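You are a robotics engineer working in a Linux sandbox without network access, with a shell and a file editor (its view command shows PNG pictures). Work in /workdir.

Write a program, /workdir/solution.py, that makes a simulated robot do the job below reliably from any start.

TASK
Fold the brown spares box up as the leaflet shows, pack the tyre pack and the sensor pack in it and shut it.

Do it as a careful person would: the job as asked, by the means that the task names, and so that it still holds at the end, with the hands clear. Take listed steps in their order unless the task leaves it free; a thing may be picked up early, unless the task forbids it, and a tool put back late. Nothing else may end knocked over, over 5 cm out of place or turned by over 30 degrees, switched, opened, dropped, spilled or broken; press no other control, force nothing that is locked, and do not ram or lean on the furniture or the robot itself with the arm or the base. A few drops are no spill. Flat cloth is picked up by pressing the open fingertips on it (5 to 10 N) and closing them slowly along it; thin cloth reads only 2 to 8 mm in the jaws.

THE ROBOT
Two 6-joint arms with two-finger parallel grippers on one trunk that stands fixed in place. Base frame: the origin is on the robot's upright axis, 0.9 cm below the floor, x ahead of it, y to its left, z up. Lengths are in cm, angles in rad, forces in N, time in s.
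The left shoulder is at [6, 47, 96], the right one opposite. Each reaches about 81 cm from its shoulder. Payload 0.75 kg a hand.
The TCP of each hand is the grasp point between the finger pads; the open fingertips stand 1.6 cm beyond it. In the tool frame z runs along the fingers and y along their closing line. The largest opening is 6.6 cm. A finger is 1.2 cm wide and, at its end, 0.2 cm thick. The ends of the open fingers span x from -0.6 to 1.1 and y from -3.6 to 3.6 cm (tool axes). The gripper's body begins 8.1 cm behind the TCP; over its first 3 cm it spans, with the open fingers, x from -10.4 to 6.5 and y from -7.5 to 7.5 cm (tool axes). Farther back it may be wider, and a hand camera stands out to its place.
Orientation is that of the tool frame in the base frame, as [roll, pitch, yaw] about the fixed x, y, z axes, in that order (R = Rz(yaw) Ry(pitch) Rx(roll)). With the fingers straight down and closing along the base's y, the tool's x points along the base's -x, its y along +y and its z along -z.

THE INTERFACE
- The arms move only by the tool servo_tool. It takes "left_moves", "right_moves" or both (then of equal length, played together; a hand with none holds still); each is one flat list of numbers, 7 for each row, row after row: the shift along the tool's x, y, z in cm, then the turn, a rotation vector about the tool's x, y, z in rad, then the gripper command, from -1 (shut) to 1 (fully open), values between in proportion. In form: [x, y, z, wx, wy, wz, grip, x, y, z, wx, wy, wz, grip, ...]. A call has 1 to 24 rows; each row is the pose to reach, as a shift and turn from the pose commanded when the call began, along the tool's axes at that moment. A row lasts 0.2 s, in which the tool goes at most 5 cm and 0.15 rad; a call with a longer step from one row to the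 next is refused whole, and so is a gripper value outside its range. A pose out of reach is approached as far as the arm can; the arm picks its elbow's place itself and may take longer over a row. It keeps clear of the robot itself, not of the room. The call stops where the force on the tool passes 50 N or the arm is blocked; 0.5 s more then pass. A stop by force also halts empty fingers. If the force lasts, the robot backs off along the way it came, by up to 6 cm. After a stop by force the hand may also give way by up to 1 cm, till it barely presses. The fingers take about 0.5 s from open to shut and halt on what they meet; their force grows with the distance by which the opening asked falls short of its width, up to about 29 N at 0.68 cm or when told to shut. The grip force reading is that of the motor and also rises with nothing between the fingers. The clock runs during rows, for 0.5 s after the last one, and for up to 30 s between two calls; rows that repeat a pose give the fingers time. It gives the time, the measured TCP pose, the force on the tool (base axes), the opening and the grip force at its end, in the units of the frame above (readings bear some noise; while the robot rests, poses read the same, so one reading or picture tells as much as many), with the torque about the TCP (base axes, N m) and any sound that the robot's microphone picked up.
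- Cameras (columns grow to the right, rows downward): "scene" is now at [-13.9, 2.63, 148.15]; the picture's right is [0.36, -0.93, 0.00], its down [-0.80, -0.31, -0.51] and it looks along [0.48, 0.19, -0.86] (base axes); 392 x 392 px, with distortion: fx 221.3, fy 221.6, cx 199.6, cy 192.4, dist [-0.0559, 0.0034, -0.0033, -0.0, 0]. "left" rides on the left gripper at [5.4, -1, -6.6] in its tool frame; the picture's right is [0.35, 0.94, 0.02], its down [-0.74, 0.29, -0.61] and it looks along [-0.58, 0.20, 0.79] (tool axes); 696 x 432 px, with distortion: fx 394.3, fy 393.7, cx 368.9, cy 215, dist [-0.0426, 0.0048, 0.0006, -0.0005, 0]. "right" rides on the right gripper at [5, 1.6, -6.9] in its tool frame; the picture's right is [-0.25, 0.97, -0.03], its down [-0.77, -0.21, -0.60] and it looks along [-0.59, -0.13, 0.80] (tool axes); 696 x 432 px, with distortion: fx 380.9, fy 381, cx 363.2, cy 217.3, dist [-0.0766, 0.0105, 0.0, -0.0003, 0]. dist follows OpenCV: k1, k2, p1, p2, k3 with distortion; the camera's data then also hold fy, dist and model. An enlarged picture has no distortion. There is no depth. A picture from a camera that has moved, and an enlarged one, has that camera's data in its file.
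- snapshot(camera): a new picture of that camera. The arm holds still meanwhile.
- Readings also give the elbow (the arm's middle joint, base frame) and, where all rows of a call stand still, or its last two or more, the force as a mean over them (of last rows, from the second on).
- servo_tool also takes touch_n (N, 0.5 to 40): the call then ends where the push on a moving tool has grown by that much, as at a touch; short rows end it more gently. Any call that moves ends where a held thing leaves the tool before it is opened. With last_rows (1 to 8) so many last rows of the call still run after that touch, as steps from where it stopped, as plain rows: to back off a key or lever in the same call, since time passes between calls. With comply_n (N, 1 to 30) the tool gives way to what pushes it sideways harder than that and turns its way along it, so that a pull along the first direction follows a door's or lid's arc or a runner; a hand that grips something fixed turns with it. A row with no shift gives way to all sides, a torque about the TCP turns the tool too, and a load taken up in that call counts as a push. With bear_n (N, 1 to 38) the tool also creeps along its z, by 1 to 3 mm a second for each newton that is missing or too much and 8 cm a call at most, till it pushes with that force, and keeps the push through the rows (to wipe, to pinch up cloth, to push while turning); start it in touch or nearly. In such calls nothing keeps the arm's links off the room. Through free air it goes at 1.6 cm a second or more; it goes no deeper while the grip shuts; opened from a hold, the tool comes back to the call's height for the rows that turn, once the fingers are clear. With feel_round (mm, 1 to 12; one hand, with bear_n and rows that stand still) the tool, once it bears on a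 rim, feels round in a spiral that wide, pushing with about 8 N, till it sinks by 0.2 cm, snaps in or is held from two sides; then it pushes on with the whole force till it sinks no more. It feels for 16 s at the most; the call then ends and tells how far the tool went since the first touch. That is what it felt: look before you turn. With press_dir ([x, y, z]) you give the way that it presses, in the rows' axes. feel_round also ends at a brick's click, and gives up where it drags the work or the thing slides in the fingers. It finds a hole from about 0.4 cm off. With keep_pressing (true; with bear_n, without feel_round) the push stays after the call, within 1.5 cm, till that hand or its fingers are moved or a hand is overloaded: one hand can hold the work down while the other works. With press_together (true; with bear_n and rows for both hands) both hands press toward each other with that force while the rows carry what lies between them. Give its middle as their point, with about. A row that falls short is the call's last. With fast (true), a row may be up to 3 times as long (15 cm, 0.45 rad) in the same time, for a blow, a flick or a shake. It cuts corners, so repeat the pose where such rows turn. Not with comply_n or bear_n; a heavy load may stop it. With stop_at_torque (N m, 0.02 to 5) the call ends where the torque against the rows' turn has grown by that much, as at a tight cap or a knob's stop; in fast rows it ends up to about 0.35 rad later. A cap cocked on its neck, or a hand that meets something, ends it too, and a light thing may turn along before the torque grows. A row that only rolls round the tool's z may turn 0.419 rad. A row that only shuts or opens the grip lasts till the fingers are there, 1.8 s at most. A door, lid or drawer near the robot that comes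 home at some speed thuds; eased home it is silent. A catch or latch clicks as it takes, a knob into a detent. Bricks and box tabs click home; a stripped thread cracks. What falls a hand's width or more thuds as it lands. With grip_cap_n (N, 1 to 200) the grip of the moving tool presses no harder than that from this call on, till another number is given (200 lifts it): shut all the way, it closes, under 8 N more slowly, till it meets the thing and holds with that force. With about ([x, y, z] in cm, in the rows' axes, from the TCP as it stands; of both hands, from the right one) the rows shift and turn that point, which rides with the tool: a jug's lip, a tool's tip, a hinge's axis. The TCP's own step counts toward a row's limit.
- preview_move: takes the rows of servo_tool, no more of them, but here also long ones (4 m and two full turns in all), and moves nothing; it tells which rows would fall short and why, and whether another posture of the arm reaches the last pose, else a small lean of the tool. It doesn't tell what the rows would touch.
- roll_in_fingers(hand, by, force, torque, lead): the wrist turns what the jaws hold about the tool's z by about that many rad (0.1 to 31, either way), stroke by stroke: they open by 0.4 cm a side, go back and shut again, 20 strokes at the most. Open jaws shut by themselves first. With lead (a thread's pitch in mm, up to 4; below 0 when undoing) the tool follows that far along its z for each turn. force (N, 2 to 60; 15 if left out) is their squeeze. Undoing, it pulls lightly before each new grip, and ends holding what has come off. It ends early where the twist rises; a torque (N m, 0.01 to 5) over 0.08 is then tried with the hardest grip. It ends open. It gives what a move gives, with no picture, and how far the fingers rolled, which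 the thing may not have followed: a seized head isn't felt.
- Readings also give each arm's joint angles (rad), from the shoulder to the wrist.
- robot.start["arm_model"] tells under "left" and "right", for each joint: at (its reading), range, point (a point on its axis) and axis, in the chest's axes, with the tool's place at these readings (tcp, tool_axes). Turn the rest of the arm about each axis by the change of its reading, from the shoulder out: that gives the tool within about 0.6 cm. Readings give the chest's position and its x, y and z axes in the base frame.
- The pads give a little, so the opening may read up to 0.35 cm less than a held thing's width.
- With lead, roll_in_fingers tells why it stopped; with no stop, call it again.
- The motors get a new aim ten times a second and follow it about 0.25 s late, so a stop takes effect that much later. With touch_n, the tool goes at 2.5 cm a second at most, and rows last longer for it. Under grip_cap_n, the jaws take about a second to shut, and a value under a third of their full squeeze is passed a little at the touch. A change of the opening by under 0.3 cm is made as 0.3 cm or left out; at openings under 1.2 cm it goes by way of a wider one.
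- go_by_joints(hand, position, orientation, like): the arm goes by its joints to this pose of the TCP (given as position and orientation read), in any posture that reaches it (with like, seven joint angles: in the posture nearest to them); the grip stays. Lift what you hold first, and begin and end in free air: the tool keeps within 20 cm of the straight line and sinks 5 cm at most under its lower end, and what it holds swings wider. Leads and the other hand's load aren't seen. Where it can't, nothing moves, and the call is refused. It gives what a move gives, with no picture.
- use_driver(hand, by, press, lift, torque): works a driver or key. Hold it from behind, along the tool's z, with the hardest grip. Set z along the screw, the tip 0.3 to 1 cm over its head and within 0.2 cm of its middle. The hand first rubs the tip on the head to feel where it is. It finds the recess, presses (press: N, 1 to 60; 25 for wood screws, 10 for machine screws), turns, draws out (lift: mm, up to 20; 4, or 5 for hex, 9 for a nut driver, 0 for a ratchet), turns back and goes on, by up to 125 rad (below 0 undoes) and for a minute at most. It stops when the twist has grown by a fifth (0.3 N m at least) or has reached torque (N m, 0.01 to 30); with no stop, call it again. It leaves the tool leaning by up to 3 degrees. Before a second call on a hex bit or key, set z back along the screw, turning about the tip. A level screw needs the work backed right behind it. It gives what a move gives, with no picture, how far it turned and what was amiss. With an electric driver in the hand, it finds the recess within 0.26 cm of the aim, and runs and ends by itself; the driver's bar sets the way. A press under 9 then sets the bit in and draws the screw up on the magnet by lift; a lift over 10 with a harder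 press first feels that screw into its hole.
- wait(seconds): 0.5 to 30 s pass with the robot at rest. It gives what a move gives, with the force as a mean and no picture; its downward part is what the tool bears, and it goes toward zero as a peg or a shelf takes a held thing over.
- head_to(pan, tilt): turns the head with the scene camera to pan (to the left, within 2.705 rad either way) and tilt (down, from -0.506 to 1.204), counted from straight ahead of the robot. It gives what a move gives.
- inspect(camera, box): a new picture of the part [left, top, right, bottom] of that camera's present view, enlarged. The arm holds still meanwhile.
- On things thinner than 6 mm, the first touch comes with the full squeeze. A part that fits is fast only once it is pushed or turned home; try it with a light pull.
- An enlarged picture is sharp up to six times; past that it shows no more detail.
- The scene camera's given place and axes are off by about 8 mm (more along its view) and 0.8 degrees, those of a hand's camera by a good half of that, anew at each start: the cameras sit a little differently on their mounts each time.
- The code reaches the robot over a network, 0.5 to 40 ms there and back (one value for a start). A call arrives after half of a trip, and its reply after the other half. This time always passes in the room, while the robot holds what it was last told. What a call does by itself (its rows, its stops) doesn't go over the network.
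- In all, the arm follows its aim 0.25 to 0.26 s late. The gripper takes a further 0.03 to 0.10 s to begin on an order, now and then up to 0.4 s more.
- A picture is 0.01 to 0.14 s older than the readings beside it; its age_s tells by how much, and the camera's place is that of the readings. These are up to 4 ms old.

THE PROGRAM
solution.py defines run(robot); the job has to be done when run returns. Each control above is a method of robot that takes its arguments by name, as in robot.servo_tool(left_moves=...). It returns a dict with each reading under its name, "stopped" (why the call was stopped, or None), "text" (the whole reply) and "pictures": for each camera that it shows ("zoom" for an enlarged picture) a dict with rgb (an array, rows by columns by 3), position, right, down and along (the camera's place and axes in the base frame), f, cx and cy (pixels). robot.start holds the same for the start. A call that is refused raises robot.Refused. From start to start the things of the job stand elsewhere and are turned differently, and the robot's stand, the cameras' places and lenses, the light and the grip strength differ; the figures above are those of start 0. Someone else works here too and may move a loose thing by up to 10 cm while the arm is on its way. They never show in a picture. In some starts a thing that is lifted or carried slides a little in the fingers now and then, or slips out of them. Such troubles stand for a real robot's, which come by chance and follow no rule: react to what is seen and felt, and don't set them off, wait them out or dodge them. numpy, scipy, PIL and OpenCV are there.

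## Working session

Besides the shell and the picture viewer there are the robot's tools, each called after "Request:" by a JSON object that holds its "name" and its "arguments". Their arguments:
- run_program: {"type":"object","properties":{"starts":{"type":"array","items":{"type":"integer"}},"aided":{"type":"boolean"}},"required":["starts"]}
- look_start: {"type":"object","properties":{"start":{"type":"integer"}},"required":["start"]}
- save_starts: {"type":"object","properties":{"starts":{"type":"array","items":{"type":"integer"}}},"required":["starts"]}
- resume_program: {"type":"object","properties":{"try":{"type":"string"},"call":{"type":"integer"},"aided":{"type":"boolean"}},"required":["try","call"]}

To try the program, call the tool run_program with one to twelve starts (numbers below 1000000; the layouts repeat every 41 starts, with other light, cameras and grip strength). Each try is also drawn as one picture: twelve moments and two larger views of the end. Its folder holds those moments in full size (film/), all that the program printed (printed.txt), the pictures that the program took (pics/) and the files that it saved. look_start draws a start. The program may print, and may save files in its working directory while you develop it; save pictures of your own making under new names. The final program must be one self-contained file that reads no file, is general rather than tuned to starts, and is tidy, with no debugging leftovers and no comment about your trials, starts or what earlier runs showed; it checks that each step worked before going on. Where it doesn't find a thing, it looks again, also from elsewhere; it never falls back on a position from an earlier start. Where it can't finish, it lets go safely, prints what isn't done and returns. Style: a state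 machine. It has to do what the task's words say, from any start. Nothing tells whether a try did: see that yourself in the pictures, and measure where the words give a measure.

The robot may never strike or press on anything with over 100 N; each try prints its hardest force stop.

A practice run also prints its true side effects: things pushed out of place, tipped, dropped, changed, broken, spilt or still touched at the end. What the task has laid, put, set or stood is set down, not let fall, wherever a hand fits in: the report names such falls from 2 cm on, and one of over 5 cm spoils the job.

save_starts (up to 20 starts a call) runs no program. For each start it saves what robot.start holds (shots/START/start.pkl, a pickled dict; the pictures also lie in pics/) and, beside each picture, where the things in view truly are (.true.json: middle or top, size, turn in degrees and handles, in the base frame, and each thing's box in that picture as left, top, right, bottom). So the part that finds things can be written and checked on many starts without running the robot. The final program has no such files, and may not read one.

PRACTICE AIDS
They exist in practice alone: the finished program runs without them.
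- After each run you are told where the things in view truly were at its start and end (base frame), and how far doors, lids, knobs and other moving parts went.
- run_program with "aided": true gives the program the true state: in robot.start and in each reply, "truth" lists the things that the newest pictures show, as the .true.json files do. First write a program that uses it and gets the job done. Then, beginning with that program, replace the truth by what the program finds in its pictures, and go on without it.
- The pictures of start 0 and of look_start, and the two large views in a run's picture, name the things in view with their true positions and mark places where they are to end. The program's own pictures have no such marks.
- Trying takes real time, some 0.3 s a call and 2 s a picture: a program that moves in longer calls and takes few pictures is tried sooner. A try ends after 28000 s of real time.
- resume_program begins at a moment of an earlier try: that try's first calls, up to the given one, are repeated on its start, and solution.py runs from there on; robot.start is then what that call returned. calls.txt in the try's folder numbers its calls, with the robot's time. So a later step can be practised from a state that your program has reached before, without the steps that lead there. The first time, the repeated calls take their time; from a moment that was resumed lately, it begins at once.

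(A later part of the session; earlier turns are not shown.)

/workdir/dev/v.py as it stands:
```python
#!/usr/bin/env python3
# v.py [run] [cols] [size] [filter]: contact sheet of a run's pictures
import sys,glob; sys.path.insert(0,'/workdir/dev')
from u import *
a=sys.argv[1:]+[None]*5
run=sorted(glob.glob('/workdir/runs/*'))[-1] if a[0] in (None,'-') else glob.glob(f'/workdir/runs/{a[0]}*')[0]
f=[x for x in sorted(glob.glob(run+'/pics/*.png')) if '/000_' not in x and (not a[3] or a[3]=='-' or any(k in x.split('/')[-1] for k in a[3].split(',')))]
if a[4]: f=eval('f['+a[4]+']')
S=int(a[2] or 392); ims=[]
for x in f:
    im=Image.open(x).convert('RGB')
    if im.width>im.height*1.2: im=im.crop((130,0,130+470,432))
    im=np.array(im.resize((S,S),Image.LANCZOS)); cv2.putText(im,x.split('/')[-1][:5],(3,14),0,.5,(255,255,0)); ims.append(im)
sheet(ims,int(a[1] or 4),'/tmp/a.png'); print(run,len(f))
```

Request:
{"name": "run_program", "arguments": {"starts": [18], "aided": true}}

```text
start 18: the program crashed; ended at 44 s after 17 calls; force stops 0; side effects: spares box is still touched; picture: runs/025_start18/film.png
truly, at the start (base frame, cm): brown spares box middle [39.9, 3.4, 74.7], turned 6.0 degrees; tyre pack middle [34.4, -36.0, 75.5], turned -93.0 degrees; brown spares box inside top [39.8, 3.5, 74.9], turned 6.0 degrees; sensor pack middle [40.4, -24.4, 75.4], turned 104.0 degrees; brown spares box back wall middle [38.7, 14.6, 74.7], turned to -0.0 degrees (shut 90.0, open 0.0); brown spares box left side middle [28.6, 2.2, 74.7], turned to 0.0 degrees (shut 90.0, open 0.0); brown spares box left back ear middle [27.5, 13.4, 74.7], turned to 0.0 degrees (shut 90.0, open 0.0); brown spares box right side middle [51.1, 4.5, 74.7], turned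 to -0.0 degrees (shut 90.0, open 0.0); brown spares box front wall middle [41.0, -7.9, 74.7], turned to -0.0 degrees (shut 90.0, open 0.0); brown spares box left front ear middle [29.8, -9.0, 74.7], turned to -0.0 degrees (shut 90.0, open 0.0); brown spares box right back ear middle [49.9, 15.7, 74.7], turned to 0.0 degrees (shut 90.0, open 0.0); brown spares box lid middle [37.6, 25.4, 74.7], turned to 0.0 degrees (shut 90.0, open 0.0); brown spares box left lid wing middle [27.4, 24.7, 74.7], turned to 0.0 degrees (shut 90.0, open 0.0); brown spares box wall top middle [41.3, -10.9, 74.7], turned to -0.0 degrees (shut 90.0, open 0.0); brown spares box inner wall middle [41.6, -13.8, 74.7], turned to -0.0 degrees (shut 90.0, open 0.0); brown spares box right front ear middle [52.2, -6.7, 74.7], turned to -0.0 degrees (shut 90.0, open 0.0)
truly, at the end (base frame, cm): brown spares box middle [40.1, 3.5, 74.7], turned 7.0 degrees; tyre pack middle [34.4, -36.0, 75.5], turned -93.0 degrees; brown spares box inside top [40.1, 3.6, 74.9], turned 7.0 degrees; sensor pack middle [40.4, -24.4, 75.4], turned 104.0 degrees; brown spares box back wall middle [38.8, 14.7, 74.7], turned to 0.0 degrees (shut 90.0, open 0.0); brown spares box left side middle [31.2, 2.4, 77.4], turned to 82.2 degrees (shut 90.0, open 0.0); brown spares box left back ear middle [29.9, 13.6, 77.3], turned to -0.8 degrees (shut 90.0, open 0.0); brown spares box right side middle [51.4, 4.8, 74.7], turned to 0.0 degrees (shut 90.0, open 0.0); brown spares box right front ear middle [52.6, -6.4, 74.7], turned to 0.0 degrees (shut 90.0, open 0.0); brown spares box right back ear middle [50.1, 15.9, 74.7], turned to 0.0 degrees (shut 90.0, open 0.0); brown spares box front wall middle [41.4, -7.8, 74.7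], turned to -0.0 degrees (shut 90.0, open 0.0); brown spares box left front ear middle [32.4, -8.8, 77.3], turned to -0.8 degrees (shut 90.0, open 0.0); brown spares box wall top middle [41.8, -10.8, 74.7], turned to -0.0 degrees (shut 90.0, open 0.0); brown spares box lid middle [37.6, 25.4, 74.7], turned to -0.0 degrees (shut 90.0, open 0.0); brown spares box inner wall middle [42.1, -13.7, 74.7], turned to -0.0 degrees (shut 90.0, open 0.0); brown spares box left lid wing middle [27.4, 24.6, 74.7], turned to 0.0 degrees (shut 90.0, open 0.0)
truly, parts that move: brown spares box back wall turns from 90 (shut) to 0 (open) degrees: -0 at the start, -0 to -0 on the way, 0 at the end; brown spares box left side turns from 90 (shut) to 0 (open) degrees: 0 at the start, 0 to 138.5 on the way, 82.2 at the end; brown spares box left back ear turns from 90 (shut) to 0 (open) degrees: 0 at the start, -7.9 to 0 on the way, -0.8 at the end; brown spares box right side turns from 90 (shut) to 0 (open) degrees: -0 at the start, -0 to -0 on the way, 0 at the end; brown spares box front wall turns from 90 (shut) to 0 (open) degrees: -0 at the start, -0 to -0 on the way, -0 at the end; brown spares box left front ear turns from 90 (shut) to 0 (open) degrees: -0 at the start, -7.9 to -0 on the way, -0.8 at the end; brown spares box right back ear turns from 90 (shut) to 0 (open) degrees: 0 at the start, 0 to 0 on the way, 0 at the end; brown spares box lid turns from 90 (shut) to 0 (open) degrees: 0 at the start, 0 to 0 on the way, -0 at the end
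Traceback (most recent call last):
  File "solution.py", line 256, in run
    side(b,-1,12,142); side(b,1,12,142)
                       ~~~~^^^^^^^^^^^^
  File "solution.py", line 204, in side
    b.fly('right',k(14.4,9)); b.do('right',k(14.4,1),hold=0); b.do('right',[k(14.3,.2),k(13.95,.12)],'edge',step=.3)
                              ~~~~^^^^^^^^^^^^^^^^^^^^^^^^^^
  File "solution.py", line 180, in do
    r=s.mv(**{h:k},**kw)
  File "solution.py", line 165, in mv
    rows[h].append((*s.command(h,a.p+(b.p-a.p)*t,a.R@rv(d*t),a.F+(b.F-a.F)*t,(b.F-a.F)/m if still else None),a.w+(b.w-a.w)*t))
                     ~~~~~~~~~^^^^^^^^^^^^^^^^^^^^^^^^^^^^^^^^^^^^^^^^^^^^^^^^^^^^^^^^^^^^^^^^^^^^^^^^^^^^^^
  File "solution.py", line 148, in command
    q=s.want(h,p,R); p,R,pt,ax=fk(h,q,True); J=np.array([np.cross(ax[j],p+R@TIP-pt[j])/100 for j in range(6)])
  File "solution.py", line 145, in want
    if not okq(q,0): raise Exception(f'limit {h} {p} {q}')
                     ^^^^^^^^^^^^^^^^^^^^^^^^^^^^^^^^^^^^^
Exception: limit right [11.11 -4.5   2.88] [ 0.65  1.23  0.49  0.55  1.21 -1.15]
```

```bash
cd /workdir; dev/o | grep -v -E " (edge|push|table|90) "; python3 dev/v.py - 4 330 zoom -12:
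```

```text
#10 t17 arc  r p[-9.  -4.6  4.2] e[-0.3 -0.1 -0.5] w6.60 LS=43 |box [ 0.1 -0.   0.1] 1 0
#11 t20 under  r p[-10.7  -4.5   1.1] e[-0.2 -0.   0. ] w6.60 LS=17 |box [ 0.1 -0.   0.1] 1 0
#13 t25 fold  r p[-2.  -4.4  3.6] e[0.5 0.1 0.4] w6.60 LS=138 LFE=-5 LBE=-5 |box [0.2 0.1 0.1] 1 0
#14 t38 held  LS=138 LFE=-8 LBE=-8 |box [0.2 0.1 0.1] 1 0
#15 t41 free  r p[-8.7 -4.4  9.4] e[ 0.   0.1 -0.1] w6.60 LS=82 LFE=-1 LBE=-1 |box [0.2 0.1 0.1] 1 0Traceback (most recent call last):
  File "/workdir/dev/v.py", line 14, in <module>
    sheet(ims,int(a[1] or 4),'/tmp/a.png'); print(run,len(f))
    ~~~~~^^^^^^^^^^^^^^^^^^^^^^^^^^^^^^^^^
  File "/workdir/dev/u.py", line 23, in sheet
    w=max(i.width for i in ims);h=max(i.height for i in ims)
ValueError: max() iterable argument is empty
```

View /tmp/a.png

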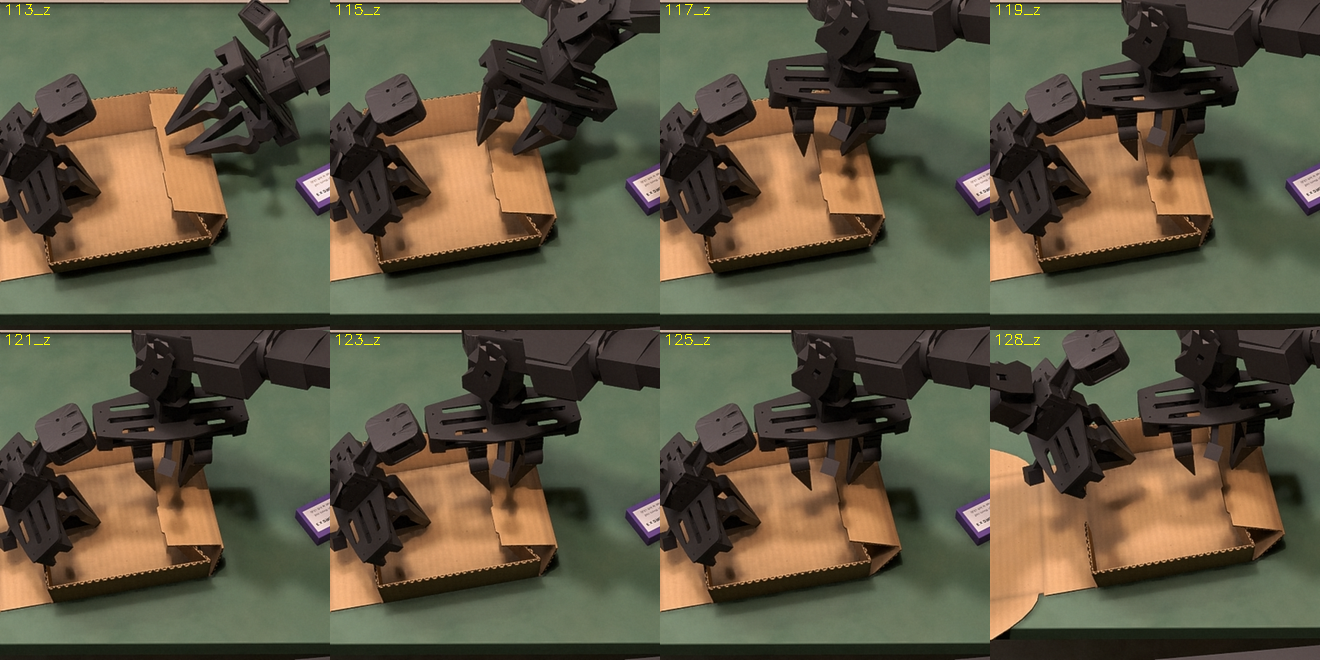

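```bash
cd /workdir/dev && cat lib0.py lib2.py
```

```text
import numpy as np, cv2, pickle, time
from scipy.spatial.transform import Rotation as Rot
np.set_printoptions(precision=2,suppress=True,linewidth=160)
def unit(v):
    v=np.asarray(v,float); return v/np.linalg.norm(v)
def rv(v): return Rot.from_rotvec(v).as_matrix()
def vr(R): return Rot.from_matrix(R).as_rotvec()
def frame(z,y):
    z=unit(z); y=np.asarray(y,float); y=unit(y-z*(y@z)); return np.stack([np.cross(y,z),y,z],1)
LOG=[]
class Bot:
    def __init__(s,robot):
        s.robot=robot; s.r=robot.start; s.cmd={}; s.grip={}
        for h in ('left','right'):
            s.cmd[h]=s.pose(h); s.grip[h]=float(np.clip(s.r[h+'_width']/3.3-1,-1,1))
    def pose(s,h): return np.array(s.r[h+'_position']),Rot.from_euler('xyz',s.r[h+'_orientation']).as_matrix()
    def keep(s,r,tag=''):
        if 'left_position' in r: s.r=r
        LOG.append((tag,{k:v for k,v in r.items()},{h:s.cmd[h] for h in s.cmd})); return r
    def jump(s,h,p,R,**k):
        r=s.robot.go_by_joints(hand=h,position=[float(x) for x in p],orientation=[float(x) for x in Rot.from_matrix(R).as_euler('xyz')],**k)
        s.cmd[h]=(np.array(p,float),R); return s.keep(r,'jump')
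    def go(s,left=None,right=None,step=3.,turn=.13,hold=1,**k):
        W={h:w for h,w in (('left',left),('right',right)) if w is not None}
        for h in W:
            if isinstance(W[h],tuple): W[h]=[W[h]]
        n=max(len(w) for w in W.values()); cur={h:(*s.cmd[h],s.grip[h]) for h in W}; rows={h:[] for h in W}
        for i in range(n):
            nx={}
            for h,w in W.items():
                t=w[min(i,len(w)-1)]; t=tuple(t)+(None,)*(3-len(t))
                nx[h]=tuple(cur[h][j] if t[j] is None else t[j] for j in range(3))
            m=max(1,*[int(np.ceil(max(np.linalg.norm(nx[h][0]-cur[h][0])/step,np.linalg.norm(vr(cur[h][1].T@nx[h][1]))/turn)-1e-6)) for h in W])
            for h in W:
                d=vr(cur[h][1].T@nx[h][1])
                for j in range(1,m+1):
                    a=j/m; rows[h].append((cur[h][0]*(1-a)+np.asarray(nx[h][0])*a,cur[h][1]@rv(d*a),cur[h][2]*(1-a)+nx[h][2]*a))
                cur[h]=(np.asarray(nx[h][0],float),nx[h][1],nx[h][2])
        for h in W: rows[h]+=[rows[h][-1]]*hold
        N=len(rows[h])
        for i in range(0,N,24):
            a={}
            for h in W:
                p0,R0=s.cmd[h]; f=[]
                for p,R,g in rows[h][i:i+24]: f+=[*(R0.T@(p-p0)),*vr(R0.T@R),float(np.clip(g,-1,1))]
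                a[h+'_moves']=[float(x) for x in f]
                p,R,g=rows[h][i:i+24][-1]; s.cmd[h]=(p,R); s.grip[h]=g
            r=s.keep(s.robot.servo_tool(**a,**k),'go')
            if r['stopped']:
                print('STOPPED',r['stopped'])
                for h in W: s.cmd[h]=s.pose(h)
                break
        return r
    def show(s,h,tag=''):
        p,R=s.pose(h); pc,Rc=s.cmd[h]
        print(tag,h[0],'t',s.r['t'],'p',p,'d',p-pc,'dR',np.degrees(vr(R@Rc.T)),'F',s.r[h+'_force'],'w',s.r[h+'_width'])
    def zoom(s,P,size,cam='scene'):
        c=s.scene; d=np.asarray(P)-c['position']; z=d@c['along']; x=d@c['right']/z; y=d@c['down']/z; k=1+c['dist'][0]*(x*x+y*y)
        u=c['f']*x*k+c['cx']; v=c['f']*y*k+c['cy']; h=size/2*c['f']/z
        return s.keep(s.robot.inspect(camera='scene',box=[int(max(0,u-h)),int(max(0,v-h)),int(min(392,u+h)),int(min(392,v+h))]),'zoom')
    def snap(s,cam):
        r=s.keep(s.robot.snapshot(camera=cam),'snap')
        if cam=='scene': s.scene=r['pictures']['scene']
        return r
def dump(): pickle.dump(LOG,open('log.pkl','wb'))
SIDE={'left':1,'right':-1}
def Rz(a): return rv([0,0,a])
def Ry(a): return rv([0,a,0])
LIM=np.array([[-3.054,3.054],[-1.815,1.221],[.035,3.106],[-3.054,3.054],[-1.832,2.199],[-3.054,3.054]])
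def fk(h,q,full=False):
    m=-SIDE[h]; S=np.array([6,47*SIDE[h],96.])
    R1=Rz(m*q[0]); R2=R1@Ry(q[1]); E=S+R2@[6,0,30]; R3=R2@Ry(q[2]); W=E+R3@[0,0,30]
    R4=R3@Rz(m*q[3]); R5=R4@Ry(q[4]); R=R5@Rz(m*q[5]); p=W+R@[0,0,20]
    if full: return p,R,[S,S,E,W,W,W],[m*R1[:,2],R1[:,1],R1[:,1],m*R3[:,2],R4[:,1],m*R5[:,2]]
    return p,R
def ik(h,p,R,flip=False):
    m=-SIDE[h]; d=np.asarray(p)-R[:,2]*20-[6,47*SIDE[h],96.]; az=np.arctan2(d[1],d[0]); r=np.hypot(d[0],d[1]); D=np.linalg.norm(d); L=np.hypot(6,30)
    c=(D*D-L*L-900)/(60*L)
    if abs(c)>1: return None
    e=np.arccos(c); q2=np.arctan2(r,d[2])-np.arctan2(30*np.sin(e),L+30*c)-np.arctan2(6,30); q3=e+np.arctan2(6,30)
    M=(Rz(az)@Ry(q2+q3)).T@R; s=-1 if flip else 1
    return np.array([m*az,q2,q3,m*np.arctan2(s*M[1,2],s*M[0,2]),s*np.arccos(np.clip(M[2,2],-1,1)),m*np.arctan2(s*M[2,1],-s*M[2,0])])
def q6(r,h): return np.delete(np.array(r[h+'_joint angles']),2)
def q7(q): return [float(x) for x in np.insert(q,2,0)]
def okq(q,m=.05): return q is not None and (q>LIM[:,0]+m).all() and (q<LIM[:,1]-m).all()
def aim(az,tilt,roll=0):
    "fingers tilted from straight down toward azimuth az; degrees"
    az,tilt,roll=np.radians([az,tilt,roll]); return Rz(az)@Ry(np.pi-tilt)@Rz(roll)
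import builtins
OUT=open('out.txt','w')
def print(*a,**k): builtins.print(*a,**k,file=OUT,flush=True)
def grav(h,q):
    p,R,pt,ax=fk(h,q,True); S,E,W=pt[0],pt[2],pt[3]
    ms=[(1,(S+E)/2,.8),(2,E+(W-E)*.35,.35),(3,E+(W-E)*.8,.45),(4,W+R[:,2]*4,.2),(5,W+R@[-1.5,0,9],.6)]
    return np.array([sum(ax[j]@np.cross(c-pt[j],[0,0,-m*9.81])/100 for k,c,m in ms if k>=j) for j in range(6)])
SAG=np.radians([0,.172,.11,1.5,.85,0]); DEAD=np.radians([.29,.62,.45,.1,.1,.33]); SOFT=np.radians([.85,.25,.27,1.5,.85,2.5])
CAL={18:{'left':np.radians([1.09,.41,-.47,-3.42,.47,2.06]),'right':np.radians([-.68,.26,-.57,.98,1.3,-.28])}}
TIP=np.array([.15,0,1.6])
NAMES={'right side':'RS','left side':'LS','right front ear':'RFE','left front ear':'LFE','right back ear':'RBE','left back ear':'LBE','front wall':'FW','wall top':'WT','inner wall':'IW','back wall':'BW','lid':'LID','right lid wing':'RW','left lid wing':'LW','lid flap':'FL'}
rad=np.radians
def cosd(a): return np.cos(rad(a))
def sind(a): return np.sin(rad(a))
def hand(az,tilt,bank=0,flip=False):
    "tip leads toward az by tilt (about the closing line), then toward the left of az by bank"
    R=Rz(rad(az))@rv([rad(bank),0,0])@Ry(np.pi-rad(tilt)); return R@Rz(np.pi) if flip else R
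def low(R): return .45*abs(R[2,0])+.2*abs(R[2,1])
class K:
    "key pose: point p of finger `side` (0 = between the tips), orientation, opening, force"
    def __init__(s,p,R,w=0,F=(0,0,0),side=0):
        s.R=R; s.w=w; s.F=np.array(F,float); s.p=np.array(p,float)-R[:,1]*side*w/2
class Rig:
    def __init__(s,robot,start=18,z0=74.58):
        s.robot=robot; s.r=robot.start; s.off=CAL[start]; s.T={}; s.z0=z0; s.n=0
        s.cmd={}; s.key={}; s.qd={}; s.sg={h:np.zeros(6) for h in SIDE}; s.keep(robot.start); s.n=0
        s.scene=s.keep(robot.snapshot(camera='scene'))['pictures']['scene']; s.rebox()
    def keep(s,r):
        s.n+=1
        for t in r.get('truth',[]): s.T[t['name']]=t
        s.last=[t['name'] for t in r.get('truth',[])]
        if 'left_position' in r: s.r=r
        x=[l for l in r['text'].split('\n') if l and not l.startswith(('t:','left_','right_','chest','head','truth','left joints','right joints'))]
        if x and not r['pictures'] and s.n>1: print('  MSG',x)
        return r
    def rebox(s):
        t=s.T['brown spares box']; old=(s.B,s.Y) if hasattr(s,'B') else None
        s.B=np.array([*t['centre'][:2],s.z0]); s.Y=Rz(rad(t['yaw']))
        if old:
            for k in s.key.values(): k.p=s.Y.T@(old[1]@k.p+old[0]-s.B); k.R=s.Y.T@old[1]@k.R; k.F=s.Y.T@old[1]@k.F
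    def ang(s,n):
        return s.T['brown spares box '+{v:k for k,v in NAMES.items()}[n]]['now']
    def state(s):
        t=s.T['brown spares box']
        return ' '.join('%s=%.0f'%(v,s.T['brown spares box '+k]['now']) for k,v in NAMES.items() if 'brown spares box '+k in s.last and abs(s.T['brown spares box '+k]['now'])>.4)+' |box %s %d %d'%((s.Y.T@(t['centre']-s.B)).round(1),round(t['yaw']-np.degrees(vr(s.Y)[2])),t['tilt'])
    def true(s,h):
        p,R=fk(h,q6(s.r,h)+s.off[h]); return s.Y.T@(p+R@TIP-s.B),s.Y.T@R
    def show(s,tag='',*hs):
        o=''
        for h in hs:
            p,R=s.true(h); o+=' %s p%s e%s w%.2f'%(h[0],p.round(1),(p-s.key[h].p).round(1),s.r[h+'_width'])
        print('#%d t%.0f'%(s.n,s.r['t']),tag,o,s.state())
    def want(s,h,p,R):
        R=s.Y@R; q=ik(h,s.Y@p+s.B-R@TIP,R)
        if q is None: raise Exception(f'unreachable {h} {p}')
        q=q-s.off[h]
        if not okq(q,0): raise Exception(f'limit {h} {p} {q}')
        return q
    def command(s,h,p,R,F,dF=None):
        q=s.want(h,p,R); p,R,pt,ax=fk(h,q,True); J=np.array([np.cross(ax[j],p+R@TIP-pt[j])/100 for j in range(6)])
        d=(q-s.qd[h])/rad(.08)
        if dF is not None: d=d+J@(s.Y@dF)/[.15,.5,.35,.05,.05,.05]
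        s.sg[h]=np.clip(s.sg[h]+d,-1,1); s.qd[h]=q
        return fk(h,q-SAG*grav(h,q)+DEAD*s.sg[h]+SOFT*(J@(s.Y@F)))
    def fly(s,h,k):
        q=s.want(h,k.p,k.R); s.qd[h]=q6(s.r,h); p,R=s.command(h,k.p,k.R,k.F)
        s.keep(s.robot.go_by_joints(hand=h,position=p.tolist(),orientation=Rot.from_matrix(R).as_euler('xyz').tolist(),like=q7(q)))
        s.cmd[h]=(p,R); s.key[h]=K(k.p,k.R,s.key[h].w if h in s.key else s.r[h+'_width'])
    def mv(s,left=None,right=None,step=1.5,turn=.09,hold=1,**kw):
        W={h:([w] if isinstance(w,K) else w) for h,w in (('left',left),('right',right)) if w is not None}; rows={h:[] for h in W}
        for i in range(max(map(len,W.values()))):
            nx={h:w[min(i,len(w)-1)] for h,w in W.items()}; cur=s.key
            m=max(1,*[int(np.ceil(max(np.linalg.norm(nx[h].p-cur[h].p)/step,np.linalg.norm(vr(cur[h].R.T@nx[h].R))/turn,np.linalg.norm(nx[h].F-cur[h].F)/6)-1e-6)) for h in W])
            for h in W:
                a,b=cur[h],nx[h]; d=vr(a.R.T@b.R); still=np.linalg.norm(a.p-b.p)<.01
                for t in np.arange(1,m+1)/m:
                    rows[h].append((*s.command(h,a.p+(b.p-a.p)*t,a.R@rv(d*t),a.F+(b.F-a.F)*t,(b.F-a.F)/m if still else None),a.w+(b.w-a.w)*t))
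                s.key[h]=K(b.p,b.R,b.w,b.F)
        for h in W: rows[h]+=[rows[h][-1]]*hold
        for i in range(0,len(rows[h]),24):
            a={}
            for h in W:
                p0,R0=s.cmd[h]; part=rows[h][i:i+24]; s.cmd[h]=part[-1][:2]
                a[h+'_moves']=[float(x) for p,R,w in part for x in (*(R0.T@(p-p0)),*vr(R0.T@R),np.clip(w/3.3-1,-1,1))]
            r=s.keep(s.robot.servo_tool(**a,**kw))
            if r['stopped']:
                print('STOPPED',r['stopped'])
                for h in W: s.cmd[h]=(np.array(r[h+'_position']),Rot.from_euler('xyz',r[h+'_orientation']).as_matrix())
                break
        return r
    def do(s,h,k,tag=None,**kw):
        r=s.mv(**{h:k},**kw)
        if tag is not None: s.show(tag,h)
        return r
    def wait(s,t):
        while t>0: s.keep(s.robot.wait(seconds=min(t,30))); t-=30
    def z(s,p=(0,0,2),size=36):
        c=s.scene; d=s.Y@np.asarray(p,float)+s.B-c['position']; z=d@c['along']; x=d@c['right']/z; y=d@c['down']/z; k=1+c['dist'][0]*(x*x+y*y)
        u=c['f']*x*k+c['cx']; v=c['f']*y*k+c['cy']; h=size/2*c['f']/z
        return s.keep(s.robot.inspect(camera='scene',box=[int(max(0,u-h)),int(max(0,v-h)),int(min(392,u+h)),int(min(392,v+h))]))
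    def snap(s,h): return s.keep(s.robot.snapshot(camera=h))
    def up(s,h,z=10,**kw):
        k=s.key[h]; s.do(h,[K(k.p,k.R,k.w),K([*k.p[:2],z],k.R,k.w)],step=2,**kw)
    def hold(s,h,u,v,N=20,tilt=35,az=None,w=0,Fh=(0,0)):
        R=hand(az if az is not None else -80*SIDE[h],tilt)
        s.fly(h,K([u,v,9],R)); s.do(h,K([u,v,1.8],R,w),hold=0); s.do(h,[K([u,v,.3+low(R)],R,w),K([u,v,.3+low(R)],R,w,[*Fh,-N])],step=.6)
    def press(s,h,F):
        k=s.key[h]; s.do(h,K(k.p,k.R,k.w,F))
```

```bash
cd /workdir/dev && for f in s1.py s2.py s3.py r.py mk o v.py u.py; do echo "=== $f"; cat $f; done; ls /workdir /workdir/dev; ls /workdir/tries 2>/dev/null | tail -5
```

```text
=== s1.py
def side(b,s,hold=30,top=128,lift=True):
    "s=-1 near, +1 far"
    R=hand(90,33,5*s); V=-4.5; fs=-s*np.sign(R[0,1])*-1
    def k(r,z,F=(0,0,0)): return K([s*r,V,z+low(R)],R,6.6,[-s*F[0],0,F[2]],fs)
    def edge(a,N): return k(8.65+5.27*cosd(a),.12+5.27*sind(a),[N*cosd(a),0,2.5-.6*N*sind(a)])
    def face(a,T=5,r=3.8): return k(8.65+r*cosd(a)+.15*sind(a),.25+r*sind(a)-.15*cosd(a),[T*sind(a),0,T*cosd(a)])
    b.press('left',[2*s,0,-23])
    b.fly('right',k(14.4,9)); b.do('right',k(14.4,1),hold=0); b.do('right',[k(14.3,.2),k(13.95,.12)],'edge',step=.3)
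    b.do('right',[k(13.95,.12,F) for F in ([2,0,0],[4,0,-6],[8,0,-6],[12,0,-3],[12,0,-3])],'push')
    b.do('right',[edge(a,12) for a in range(5,51,5)],'arc')
    b.do('right',[k(14,5),k(15,4),k(14.6,.5),k(13.8,.5)],'under',step=1)
    b.press('left',[1*s,0,-18])
    b.do('right',[face(a,3.5+3*(a>130)) for a in np.linspace(15,top,20)],'fold')
    b.wait(hold); b.show('held')
    b.do('right',[face(a,3) for a in np.linspace(top,95,5)]+[k(11,5.5),k(12,9)],'free')
=== s2.py
def ear(b,s,e,top=148,al=86,hold=3):
    h='left' if e>0 else 'right'; R=hand(-90*e,35)
    n=np.array([-s*sind(al),0,cosd(al)]); H=np.array([s*(8.65+2.5*cosd(al)),8.3*e,.15+2.5*sind(al)]); E=np.array([0,e,0.])
    def at(a,gap=.45,T=0,r=4.2):
        m=sind(a)*E-cosd(a)*n
        return K(H+r*(cosd(a)*E+sind(a)*n)+gap*m,R,0,-m*T)
    k=at(-22,1.5); b.fly(h,K([*k.p[:2],9],R)); b.do(h,k,hold=0)
    b.do(h,[at(a,.5,2.5) for a in np.arange(-10,91,10)],'90',hold=0)
    b.do(h,[at(a,.4,2.5) for a in np.linspace(100,top,6)],'top'); b.wait(hold)
    k=at(top,1.2); b.do(h,[k,K([*k.p[:2],9],R)],'free')
=== s3.py
def dd(a): return np.array([0,-cosd(a),sind(a)])
FH=np.array([0,-8.65,.15])
def flap_point(a,t,rho,gap,t2=None):
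    t2=t if t2 is None else t2
    return FH+5.32*dd(a)+.68*dd(a+t)+rho*dd(a+t+t2)+gap*dd(a+t+t2-90)
def kv(p,lean,w=0,F=(0,0,0),f=1):
    R=hand(0,0,lean); return K(p,R,w,F,f*np.sign(R[1,1]))
def front1(b):
    h='right'
    def tr(p,lean,F=(0,0,0),w=6.6): return kv(p,lean,w,F,-1)
    L=8
    b.fly(h,tr([0,-20.3,9],L)); b.do(h,tr([0,-20.3,1.2],L),hold=0); b.do(h,[tr([0,-20.2,.1],L),tr([0,-20.2,.1],L,[0,0,-4])],'table',step=.3)
    b.do(h,[tr([0,-19.7,.1],L,F) for F in ([0,3,-4],[0,6,-4],[0,9,-3],[0,9,-2])],'push')
    b.do(h,[tr(flap_point(2,.4*t,5.02,0,.6*t),L,9*-dd(.8*t)+[0,0,2]) for t in np.arange(4,71,6)],'arc'); b.wait(2)
    b.do(h,[tr([0,-17.5,6.5],L),tr([0,-21,7.5],L),kv([0,-22,6],42)],'off')
def front2(b):
    h='right'
    def two(a,t,rho=3.3,F=(0,0,0),r=4):
        Q=flap_point(a,t,rho,.25); T=FH+r*dd(a)+.25*dd(a-90); d=Q-T
        return kv(T,np.degrees(np.arctan2(d[2],d[1])),np.linalg.norm(d),F,-1)
    b.do(h,[kv([0,-21.5,1.2],42),kv([0,-17,1.4],42)],'under')
    b.do(h,[kv(FH+r*dd(a),l,0,2*dd(a+90)) for a,r,l in ((18,7.8,44),(28,7.3,48),(38,6.9,52),(48,6.6,55))],'48')
    b.do(h,[kv(FH+6.4*dd(a),55,0,2*dd(a+90)) for a in np.arange(56,89,8)],'88'); b.z((0,-6,3))
    b.do(h,[kv([0,-7.6,6.6],55,3.0,[0,2,0])],'two'); b.z((0,-6,3))
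    b.do(h,[two(89,42,3.2,[0,3,-1])],'over'); b.z((0,-6,3))
    b.do(h,[two(90,55,3.3,[0,3,-3])],'level'); b.z((0,-6,3))
    b.do(h,[two(90,66,3.3,[0,2,-3],3.4)],'down'); b.z((0,-6,3))
    b.do(h,[kv([0,-8.9,2.2],0,2.6,[0,1,-2],-1)],'deep'); b.z((0,-6,3))
    b.do(h,[kv([0,-8.9,1.8],0,1.8,[0,1,0],-1),kv([0,-8.3,1.8],0,0,f=0)],'pinch',hold=5); b.z((0,-6,3))
    R=hand(0,0,0)
    b.do(h,[K([0,-8.3,1.8],R,4),K([0,-8.3,1.8],R,4),K([0,-8.3,9],R,4)],'free'); b.z((0,-6,3))
=== r.py
def run(robot):
    b=Rig(robot)
    b.hold('left',0,3,20,32)
    side(b,-1,12,142); side(b,1,12,142)
    b.up('left'); b.z(); b.show('sides')
    b.fly('left',K([0,14,12],hand(-90,35)))
    b.hold('right',0,-3,15,30)
    ear(b,-1,1); ear(b,1,1)
    b.up('right'); b.fly('right',K([0,-14,12],hand(90,35)))
    b.hold('left',0,2.3,15,38)
    ear(b,-1,-1); ear(b,1,-1)
    b.up('left'); b.z(); b.show('ears')
    b.fly('right',K([0,-20,11],hand(0,0,25))); b.hold('left',0,2.3,22,40)
    front1(b); front2(b)
    b.up('left'); b.z(); b.show('end')
=== mk
#!/bin/bash
cd /workdir/dev; cat lib0.py lib2.py "$@" > ../solution.py
=== o
#!/bin/bash
cat $(ls -d /workdir/runs/* | tail -1)/out.txt
=== v.py
#!/usr/bin/env python3
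# v.py [run] [cols] [size] [filter]: contact sheet of a run's pictures
import sys,glob; sys.path.insert(0,'/workdir/dev')
from u import *
a=sys.argv[1:]+[None]*5
run=sorted(glob.glob('/workdir/runs/*'))[-1] if a[0] in (None,'-') else glob.glob(f'/workdir/runs/{a[0]}*')[0]
f=[x for x in sorted(glob.glob(run+'/pics/*.png')) if '/000_' not in x and (not a[3] or a[3]=='-' or any(k in x.split('/')[-1] for k in a[3].split(',')))]
if a[4]: f=eval('f['+a[4]+']')
S=int(a[2] or 392); ims=[]
for x in f:
    im=Image.open(x).convert('RGB')
    if im.width>im.height*1.2: im=im.crop((130,0,130+470,432))
    im=np.array(im.resize((S,S),Image.LANCZOS)); cv2.putText(im,x.split('/')[-1][:5],(3,14),0,.5,(255,255,0)); ims.append(im)
sheet(ims,int(a[1] or 4),'/tmp/a.png'); print(run,len(f))
=== u.py
import json, numpy as np, cv2
from PIL import Image
def load(p):
    p=p.replace('.png','')
    c=json.load(open(p+'.json')); c={k:(np.array(v) if isinstance(v,list) else v) for k,v in c.items()}
    c['rgb']=np.array(Image.open(p+'.png').convert('RGB')); return c
def proj(c,P):
    P=np.asarray(P,float); d=P-c['position']
    x=d@c['right']; y=d@c['down']; z=d@c['along']; x=x/z; y=y/z
    if 'dist' in c:
        k1,k2,p1,p2,k3=c['dist']; r2=x*x+y*y; f=1+k1*r2+k2*r2*r2+k3*r2**3
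        x,y=x*f+2*p1*x*y+p2*(r2+2*x*x), y*f+p1*(r2+2*y*y)+2*p2*x*y
    return np.stack([c['f']*x+c['cx'],c.get('fy',c['f'])*y+c['cy']],-1)
def topview(c,x0,x1,y0,y1,z,s,o=(0,0),yaw=0):
    X,Y=np.meshgrid(np.arange(x1,x0,-1/s),np.arange(y1,y0,-1/s),indexing='ij')
    cs,sn=np.cos(yaw),np.sin(yaw)
    P=np.stack([o[0]+cs*X-sn*Y,o[1]+sn*X+cs*Y,np.full_like(X,z)],-1)
    uv=proj(c,P).astype(np.float32)
    return cv2.remap(c['rgb'],uv[...,0],uv[...,1],cv2.INTER_CUBIC)
def sheet(ims,cols,path,size=None):
    ims=[Image.fromarray(i) if isinstance(i,np.ndarray) else (Image.open(i).convert('RGB') if isinstance(i,str) else i) for i in ims]
    if size: ims=[i.resize((int(i.width*size/i.height),size),Image.LANCZOS) for i in ims]
    w=max(i.width for i in ims);h=max(i.height for i in ims)
    W=Image.new('RGB',(w*cols,h*((len(ims)+cols-1)//cols)))
    for k,i in enumerate(ims): W.paste(i,(w*(k%cols),h*(k//cols)))
    W.save(path)
/workdir:
dev
pics
runs
shots
solution.py
start0

/workdir/dev:
e1.py
e2.py
e3.py
fit0.py
lib0.py
lib1.py
lib2.py
mk
o
r.py
s1.py
s2.py
s3.py
t1.py
t2.py
t3.py
t4.py
t5.py
u.py
v.py
```

```bash
cd /workdir; cat dev/fit0.py dev/t2.py dev/e2.py
```

```text
from u import *
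from lib0 import *
from scipy.optimize import least_squares
HALF=[(0,34.5),(6.5,34.5),(7.67,30.2),(8.2,30.2),(8.2,29.4),(12.62,27.7),(12.62,19.45),(11.1,16.5),(10.0,15.35),(9.15,14.75),(8.2,14.55),(8.2,13.95),(8.62,13.95),(8.62,8.3),(8.97,8.3),(8.97,14.25),(12.75,14.25),(13.73,12.35),(13.73,8.3),(13.92,8.3),(13.92,-8.3),(13.73,-8.3),(13.73,-12.35),(12.75,-14.25),(8.97,-14.25),(8.97,-8.3),(8.77,-8.3),(8.77,-13.97),(8.35,-13.97),(8.35,-14.65),(8.08,-19.67),(6.5,-19.67),(6.3,-19.97),(3.2,-19.97),(3.0,-19.67),(0,-19.67)]
SLOT=[(2.93,-7.72),(2.93,-8.16),(6.55,-8.16),(6.55,-7.72),(2.93,-7.72)]
def samples(d=.35):
    P=[];N=[];thin=[]
    for poly in (HALF,SLOT):
        for a,b in zip(poly[:-1],poly[1:]):
            a=np.array(a,float);b=np.array(b,float);l=np.linalg.norm(b-a)
            if l<.8: continue
            t=(b-a)/l;n=np.array([-t[1],t[0]])
            th=poly is SLOT or (a[0]==b[0] and 8.5<a[0]<9)
            for s in np.arange(.3,l-.25,d):
                for m in (1,-1): P.append([*((a+t*s)*[m,1]),0]);N.append([*(n*[m,1]),0]);thin.append(th)
    return np.array(P),np.array(N),np.array(thin)
P,N,THIN=samples()
def camR(c): 
    U,_,V=np.linalg.svd(np.stack([c['right'],c['down'],c['along']],1)); return U@V
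def setcam(c,p,R): d=dict(c); d.update(position=p,right=R[:,0],down=R[:,1],along=R[:,2]); return d
def fit(c,B,Y,ranges=(60,40,25,12,6,4,3)):
    rgb=cv2.GaussianBlur(c['rgb'].astype(np.float32),(0,0),.7); r,g,b=rgb.transpose(2,0,1)
    card=((r>g*1.03)&(r>b*1.35)&(r>70)).astype(np.float32); green=((g>r*1.05)&(g>35)).astype(np.float32)
    W=P@Y.T+B; WN=N@Y.T; p=c['position'].copy(); R=camR(c)
    for rg in ranges:
        cc=setcam(c,p,R); uv=proj(cc,W); t=proj(cc,W+np.cross([0,0,1],WN)*.05)-uv; n=np.stack([t[:,1],-t[:,0]],1); n/=np.linalg.norm(n,axis=1)[:,None]; n*=np.sign(((proj(cc,W+WN*.05)-uv)*n).sum(1))[:,None]
        loc=(W-p)@R
        ok=(loc[:,2]>3)&(np.hypot(loc[:,0],loc[:,1])<1.25*loc[:,2])&(uv[:,0]>5)&(uv[:,1]>5)&(uv[:,0]<r.shape[1]-5)&(uv[:,1]<r.shape[0]-5)
        if rg>10: ok&=~THIN
        s=np.arange(-rg-8,rg+8.1,.5); X=(uv[:,None]+n[:,None]*s[None,:,None]).astype(np.float32)
        pr=lambda im: cv2.remap(im,X[...,0],X[...,1],cv2.INTER_LINEAR)
        Rr,C,G=pr(r),pr(card),pr(green)
        sc=(np.roll(Rr,2,1)-np.roll(Rr,-2,1))/(np.roll(Rr,2,1)+10)*np.roll(C,5,1)*np.maximum(np.roll(G,-14,1),np.maximum(np.roll(G,-6,1),THIN[:,None]))
        sc[:,np.abs(s)>rg]=0; k=(sc*(1-.3*np.abs(s)/rg)).argmax(1); i=np.arange(len(k)); ok&=sc[i,k]>.12
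        a,bb,d=sc[i,k-1],sc[i,k],sc[i,k+1]; off=s[k]+.25*np.clip((a-d)/(a-2*bb+d-1e-9),-1,1); tg=uv+n*off[:,None]
        if ok.sum()<15: return None
        f=lambda x: ((proj(setcam(c,p+x[:3],R@rv(x[3:]/50)),W[ok])-tg[ok])*n[ok]).sum(1)
        pri=lambda x: np.r_[f(x),(p+x[:3]-c['position'])*(rg/3 if rg>10 else .01)]
        o=least_squares(pri,np.zeros(6),loss='cauchy',f_scale=max(.6,rg/6)); p=p+o.x[:3]; R=R@rv(o.x[3:]/50)
    e=f(np.zeros(6)); J=o.jac; sd=np.sqrt(np.diag(np.linalg.inv(J.T@J)))
    return p,R,ok.sum(),np.median(np.abs(e)),sd
if __name__=='__main__':
    import sys
    L=pickle.load(open(sys.argv[1]+'/log.pkl','rb'))
    for t,r,c in L:
        for x in r.get('truth',[]):
            if x['name']=='brown spares box': B=np.array(x['centre'])+[0,0,.15]; Y=Rz(np.radians(x['yaw']))
    out=[]
    for t,r0,cm in L:
        if 'left_position' in r0: r=r0
        for h,c in r0['pictures'].items():
            if h=='scene' : continue
            if h=='zoom' and c['f']>800: continue
            o=fit(c,B,Y)
            if o is None: print('fail'); continue
            p,R,n,e,sd=o
            if h=='zoom': print(h,p-c['position'],np.degrees(vr(R@camR(c).T)),n,e,sd); continue
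            pt=np.array(r[h+'_position']); Rt=Rot.from_euler('xyz',r[h+'_orientation']).as_matrix()
            D=R@camR(c).T; tip=pt+Rt[:,2]*1.6; dt=p+D@(tip-c['position'])-tip
            print(h[0],q6(r,h).round(1),'dtip',dt,'dRb',np.degrees(vr(D)).round(1),'tool',Rt.T@dt,np.degrees(Rt.T@vr(D)).round(1),n,round(e,2),round(sd[:3].max(),2))
            out.append((h,q6(r,h),pt,Rt,dt,D,n,e,sd))
    pickle.dump(out,open(sys.argv[1]+'/cal.pkl','wb'))
from lib0 import *
from scipy.optimize import least_squares
import sys
C=pickle.load(open(sys.argv[1]+'/cal.pkl','rb'))
def grav(h,q):
    p,R,pt,ax=fk(h,q,True); S,E,W=pt[0],pt[2],pt[3]
    ms=[(1,(S+E)/2,.8),(2,E+(W-E)*.35,.35),(3,E+(W-E)*.8,.45),(4,W+R[:,2]*4,.2),(5,W+R@[-1.5,0,9],.6)]
    return np.array([sum(ax[j]@np.cross(c-pt[j],[0,0,-m*9.81])/100 for k,c,m in ms if k>=j) for j in range(6)])
for h in SIDE:
  D=[c for c in C if c[0]==h and c[6]>110 and c[8][:3].max()<.2]
  for name,mask in (('off+cam',[1]*12+[0]*18),('off+cam+grav',[1]*18+[0]*12),('+sign',[1]*24+[0]*6),('+base',[1]*18+[0]*6+[1]*6)):
    mask=np.array(mask)
    def res(x):
        x=x*mask; o=[]
        for _,q,pt,Rt,dt,Dd,n,e,sd in D:
            g=grav(h,q); p0,R0=fk(h,q); p,R=fk(h,q+np.radians(x[:6]+x[12:18]*g+x[18:24]*np.tanh(g/.05)))
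            Bm=rv(np.radians(x[27:30])); p=Bm@(p-[40,0,75])+[40,0,75]+x[24:27]; R=Bm@R
            tip=p+R@([0,0,1.6]+x[6:9]); R=R@rv(np.radians(x[9:12]))
            o+=[*(tip-(p0+R0[:,2]*1.6)-dt),*(np.degrees(vr(R@R0.T@Dd.T))*.4)]
        return np.r_[o,x*.02]
    o=least_squares(res,np.zeros(30)); r=o.fun[:-30].reshape(-1,6)
    print(h,name,len(D),'rms',r.std(0)/[1,1,1,.4,.4,.4]); print('    ',*[o.x[i:i+6] for i in range(0,30,6) if mask[i]])
def run(robot):
    b=Bot(robot); b.scene=robot.start['pictures']['scene']
    T={t['name']:t for t in robot.start['truth']}; B=np.array(T['brown spares box']['centre']); Y=Rz(np.radians(T['brown spares box']['yaw']))
    park={'left':([35,50,105],aim(0,0)),'right':([35,-50,105],aim(0,0))}
    for h in park: b.jump(h,*park[h])
    b.snap('scene'); b.zoom(B+Y@[0,7,0],64)
    for v in (-12,6,24):
        for u in (-6,6): b.zoom(B+Y@[u,v,0],25)
    rng=np.random.default_rng(0)
    for h in SIDE:
        n=0
        while n<22:
            R=aim(-SIDE[h]*rng.uniform(30,120),rng.uniform(0,55),rng.uniform(-170,170))
            al=R@[-.58,0,.8]
            if al[2]>-.55: continue
            tgt=B+Y@[rng.uniform(-3,3),rng.uniform(-6,12),0]
            p=tgt-al*rng.uniform(20,32)-R@[5.2,0,-6.7]
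            q=ik(h,p,R)
            if not okq(q,.1) or q[2]<.6 or q[4]<.3 or p[2]<84 or p[0]>48 or (p-R[:,2]*12)[0]>46 or p[0]<26: continue
            try: b.jump(h,p,R,like=q7(q))
            except robot.Refused as e: print('ref',e); continue
            b.keep(robot.wait(seconds=.5),'wait'); b.snap(h); n+=1
        b.jump(h,*park[h])
    dump()
```

View /workdir/start0/pics/000_scene.png

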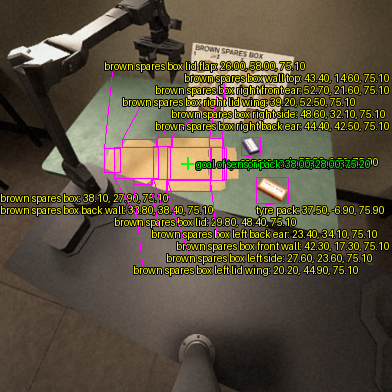

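```bash
cd /workdir/dev && sed -i 's/R=hand(90,33,5\*s)/R=hand(90,33 if s<0 else 40,5*s)/' s1.py && sed -i 's/side(b,-1,12,142); side(b,1,12,142)/side(b,-1,12,150); side(b,1,12,150)/' r.py && ./mk s1.py s2.py s3.py r.py
```

```text
(no output)
```

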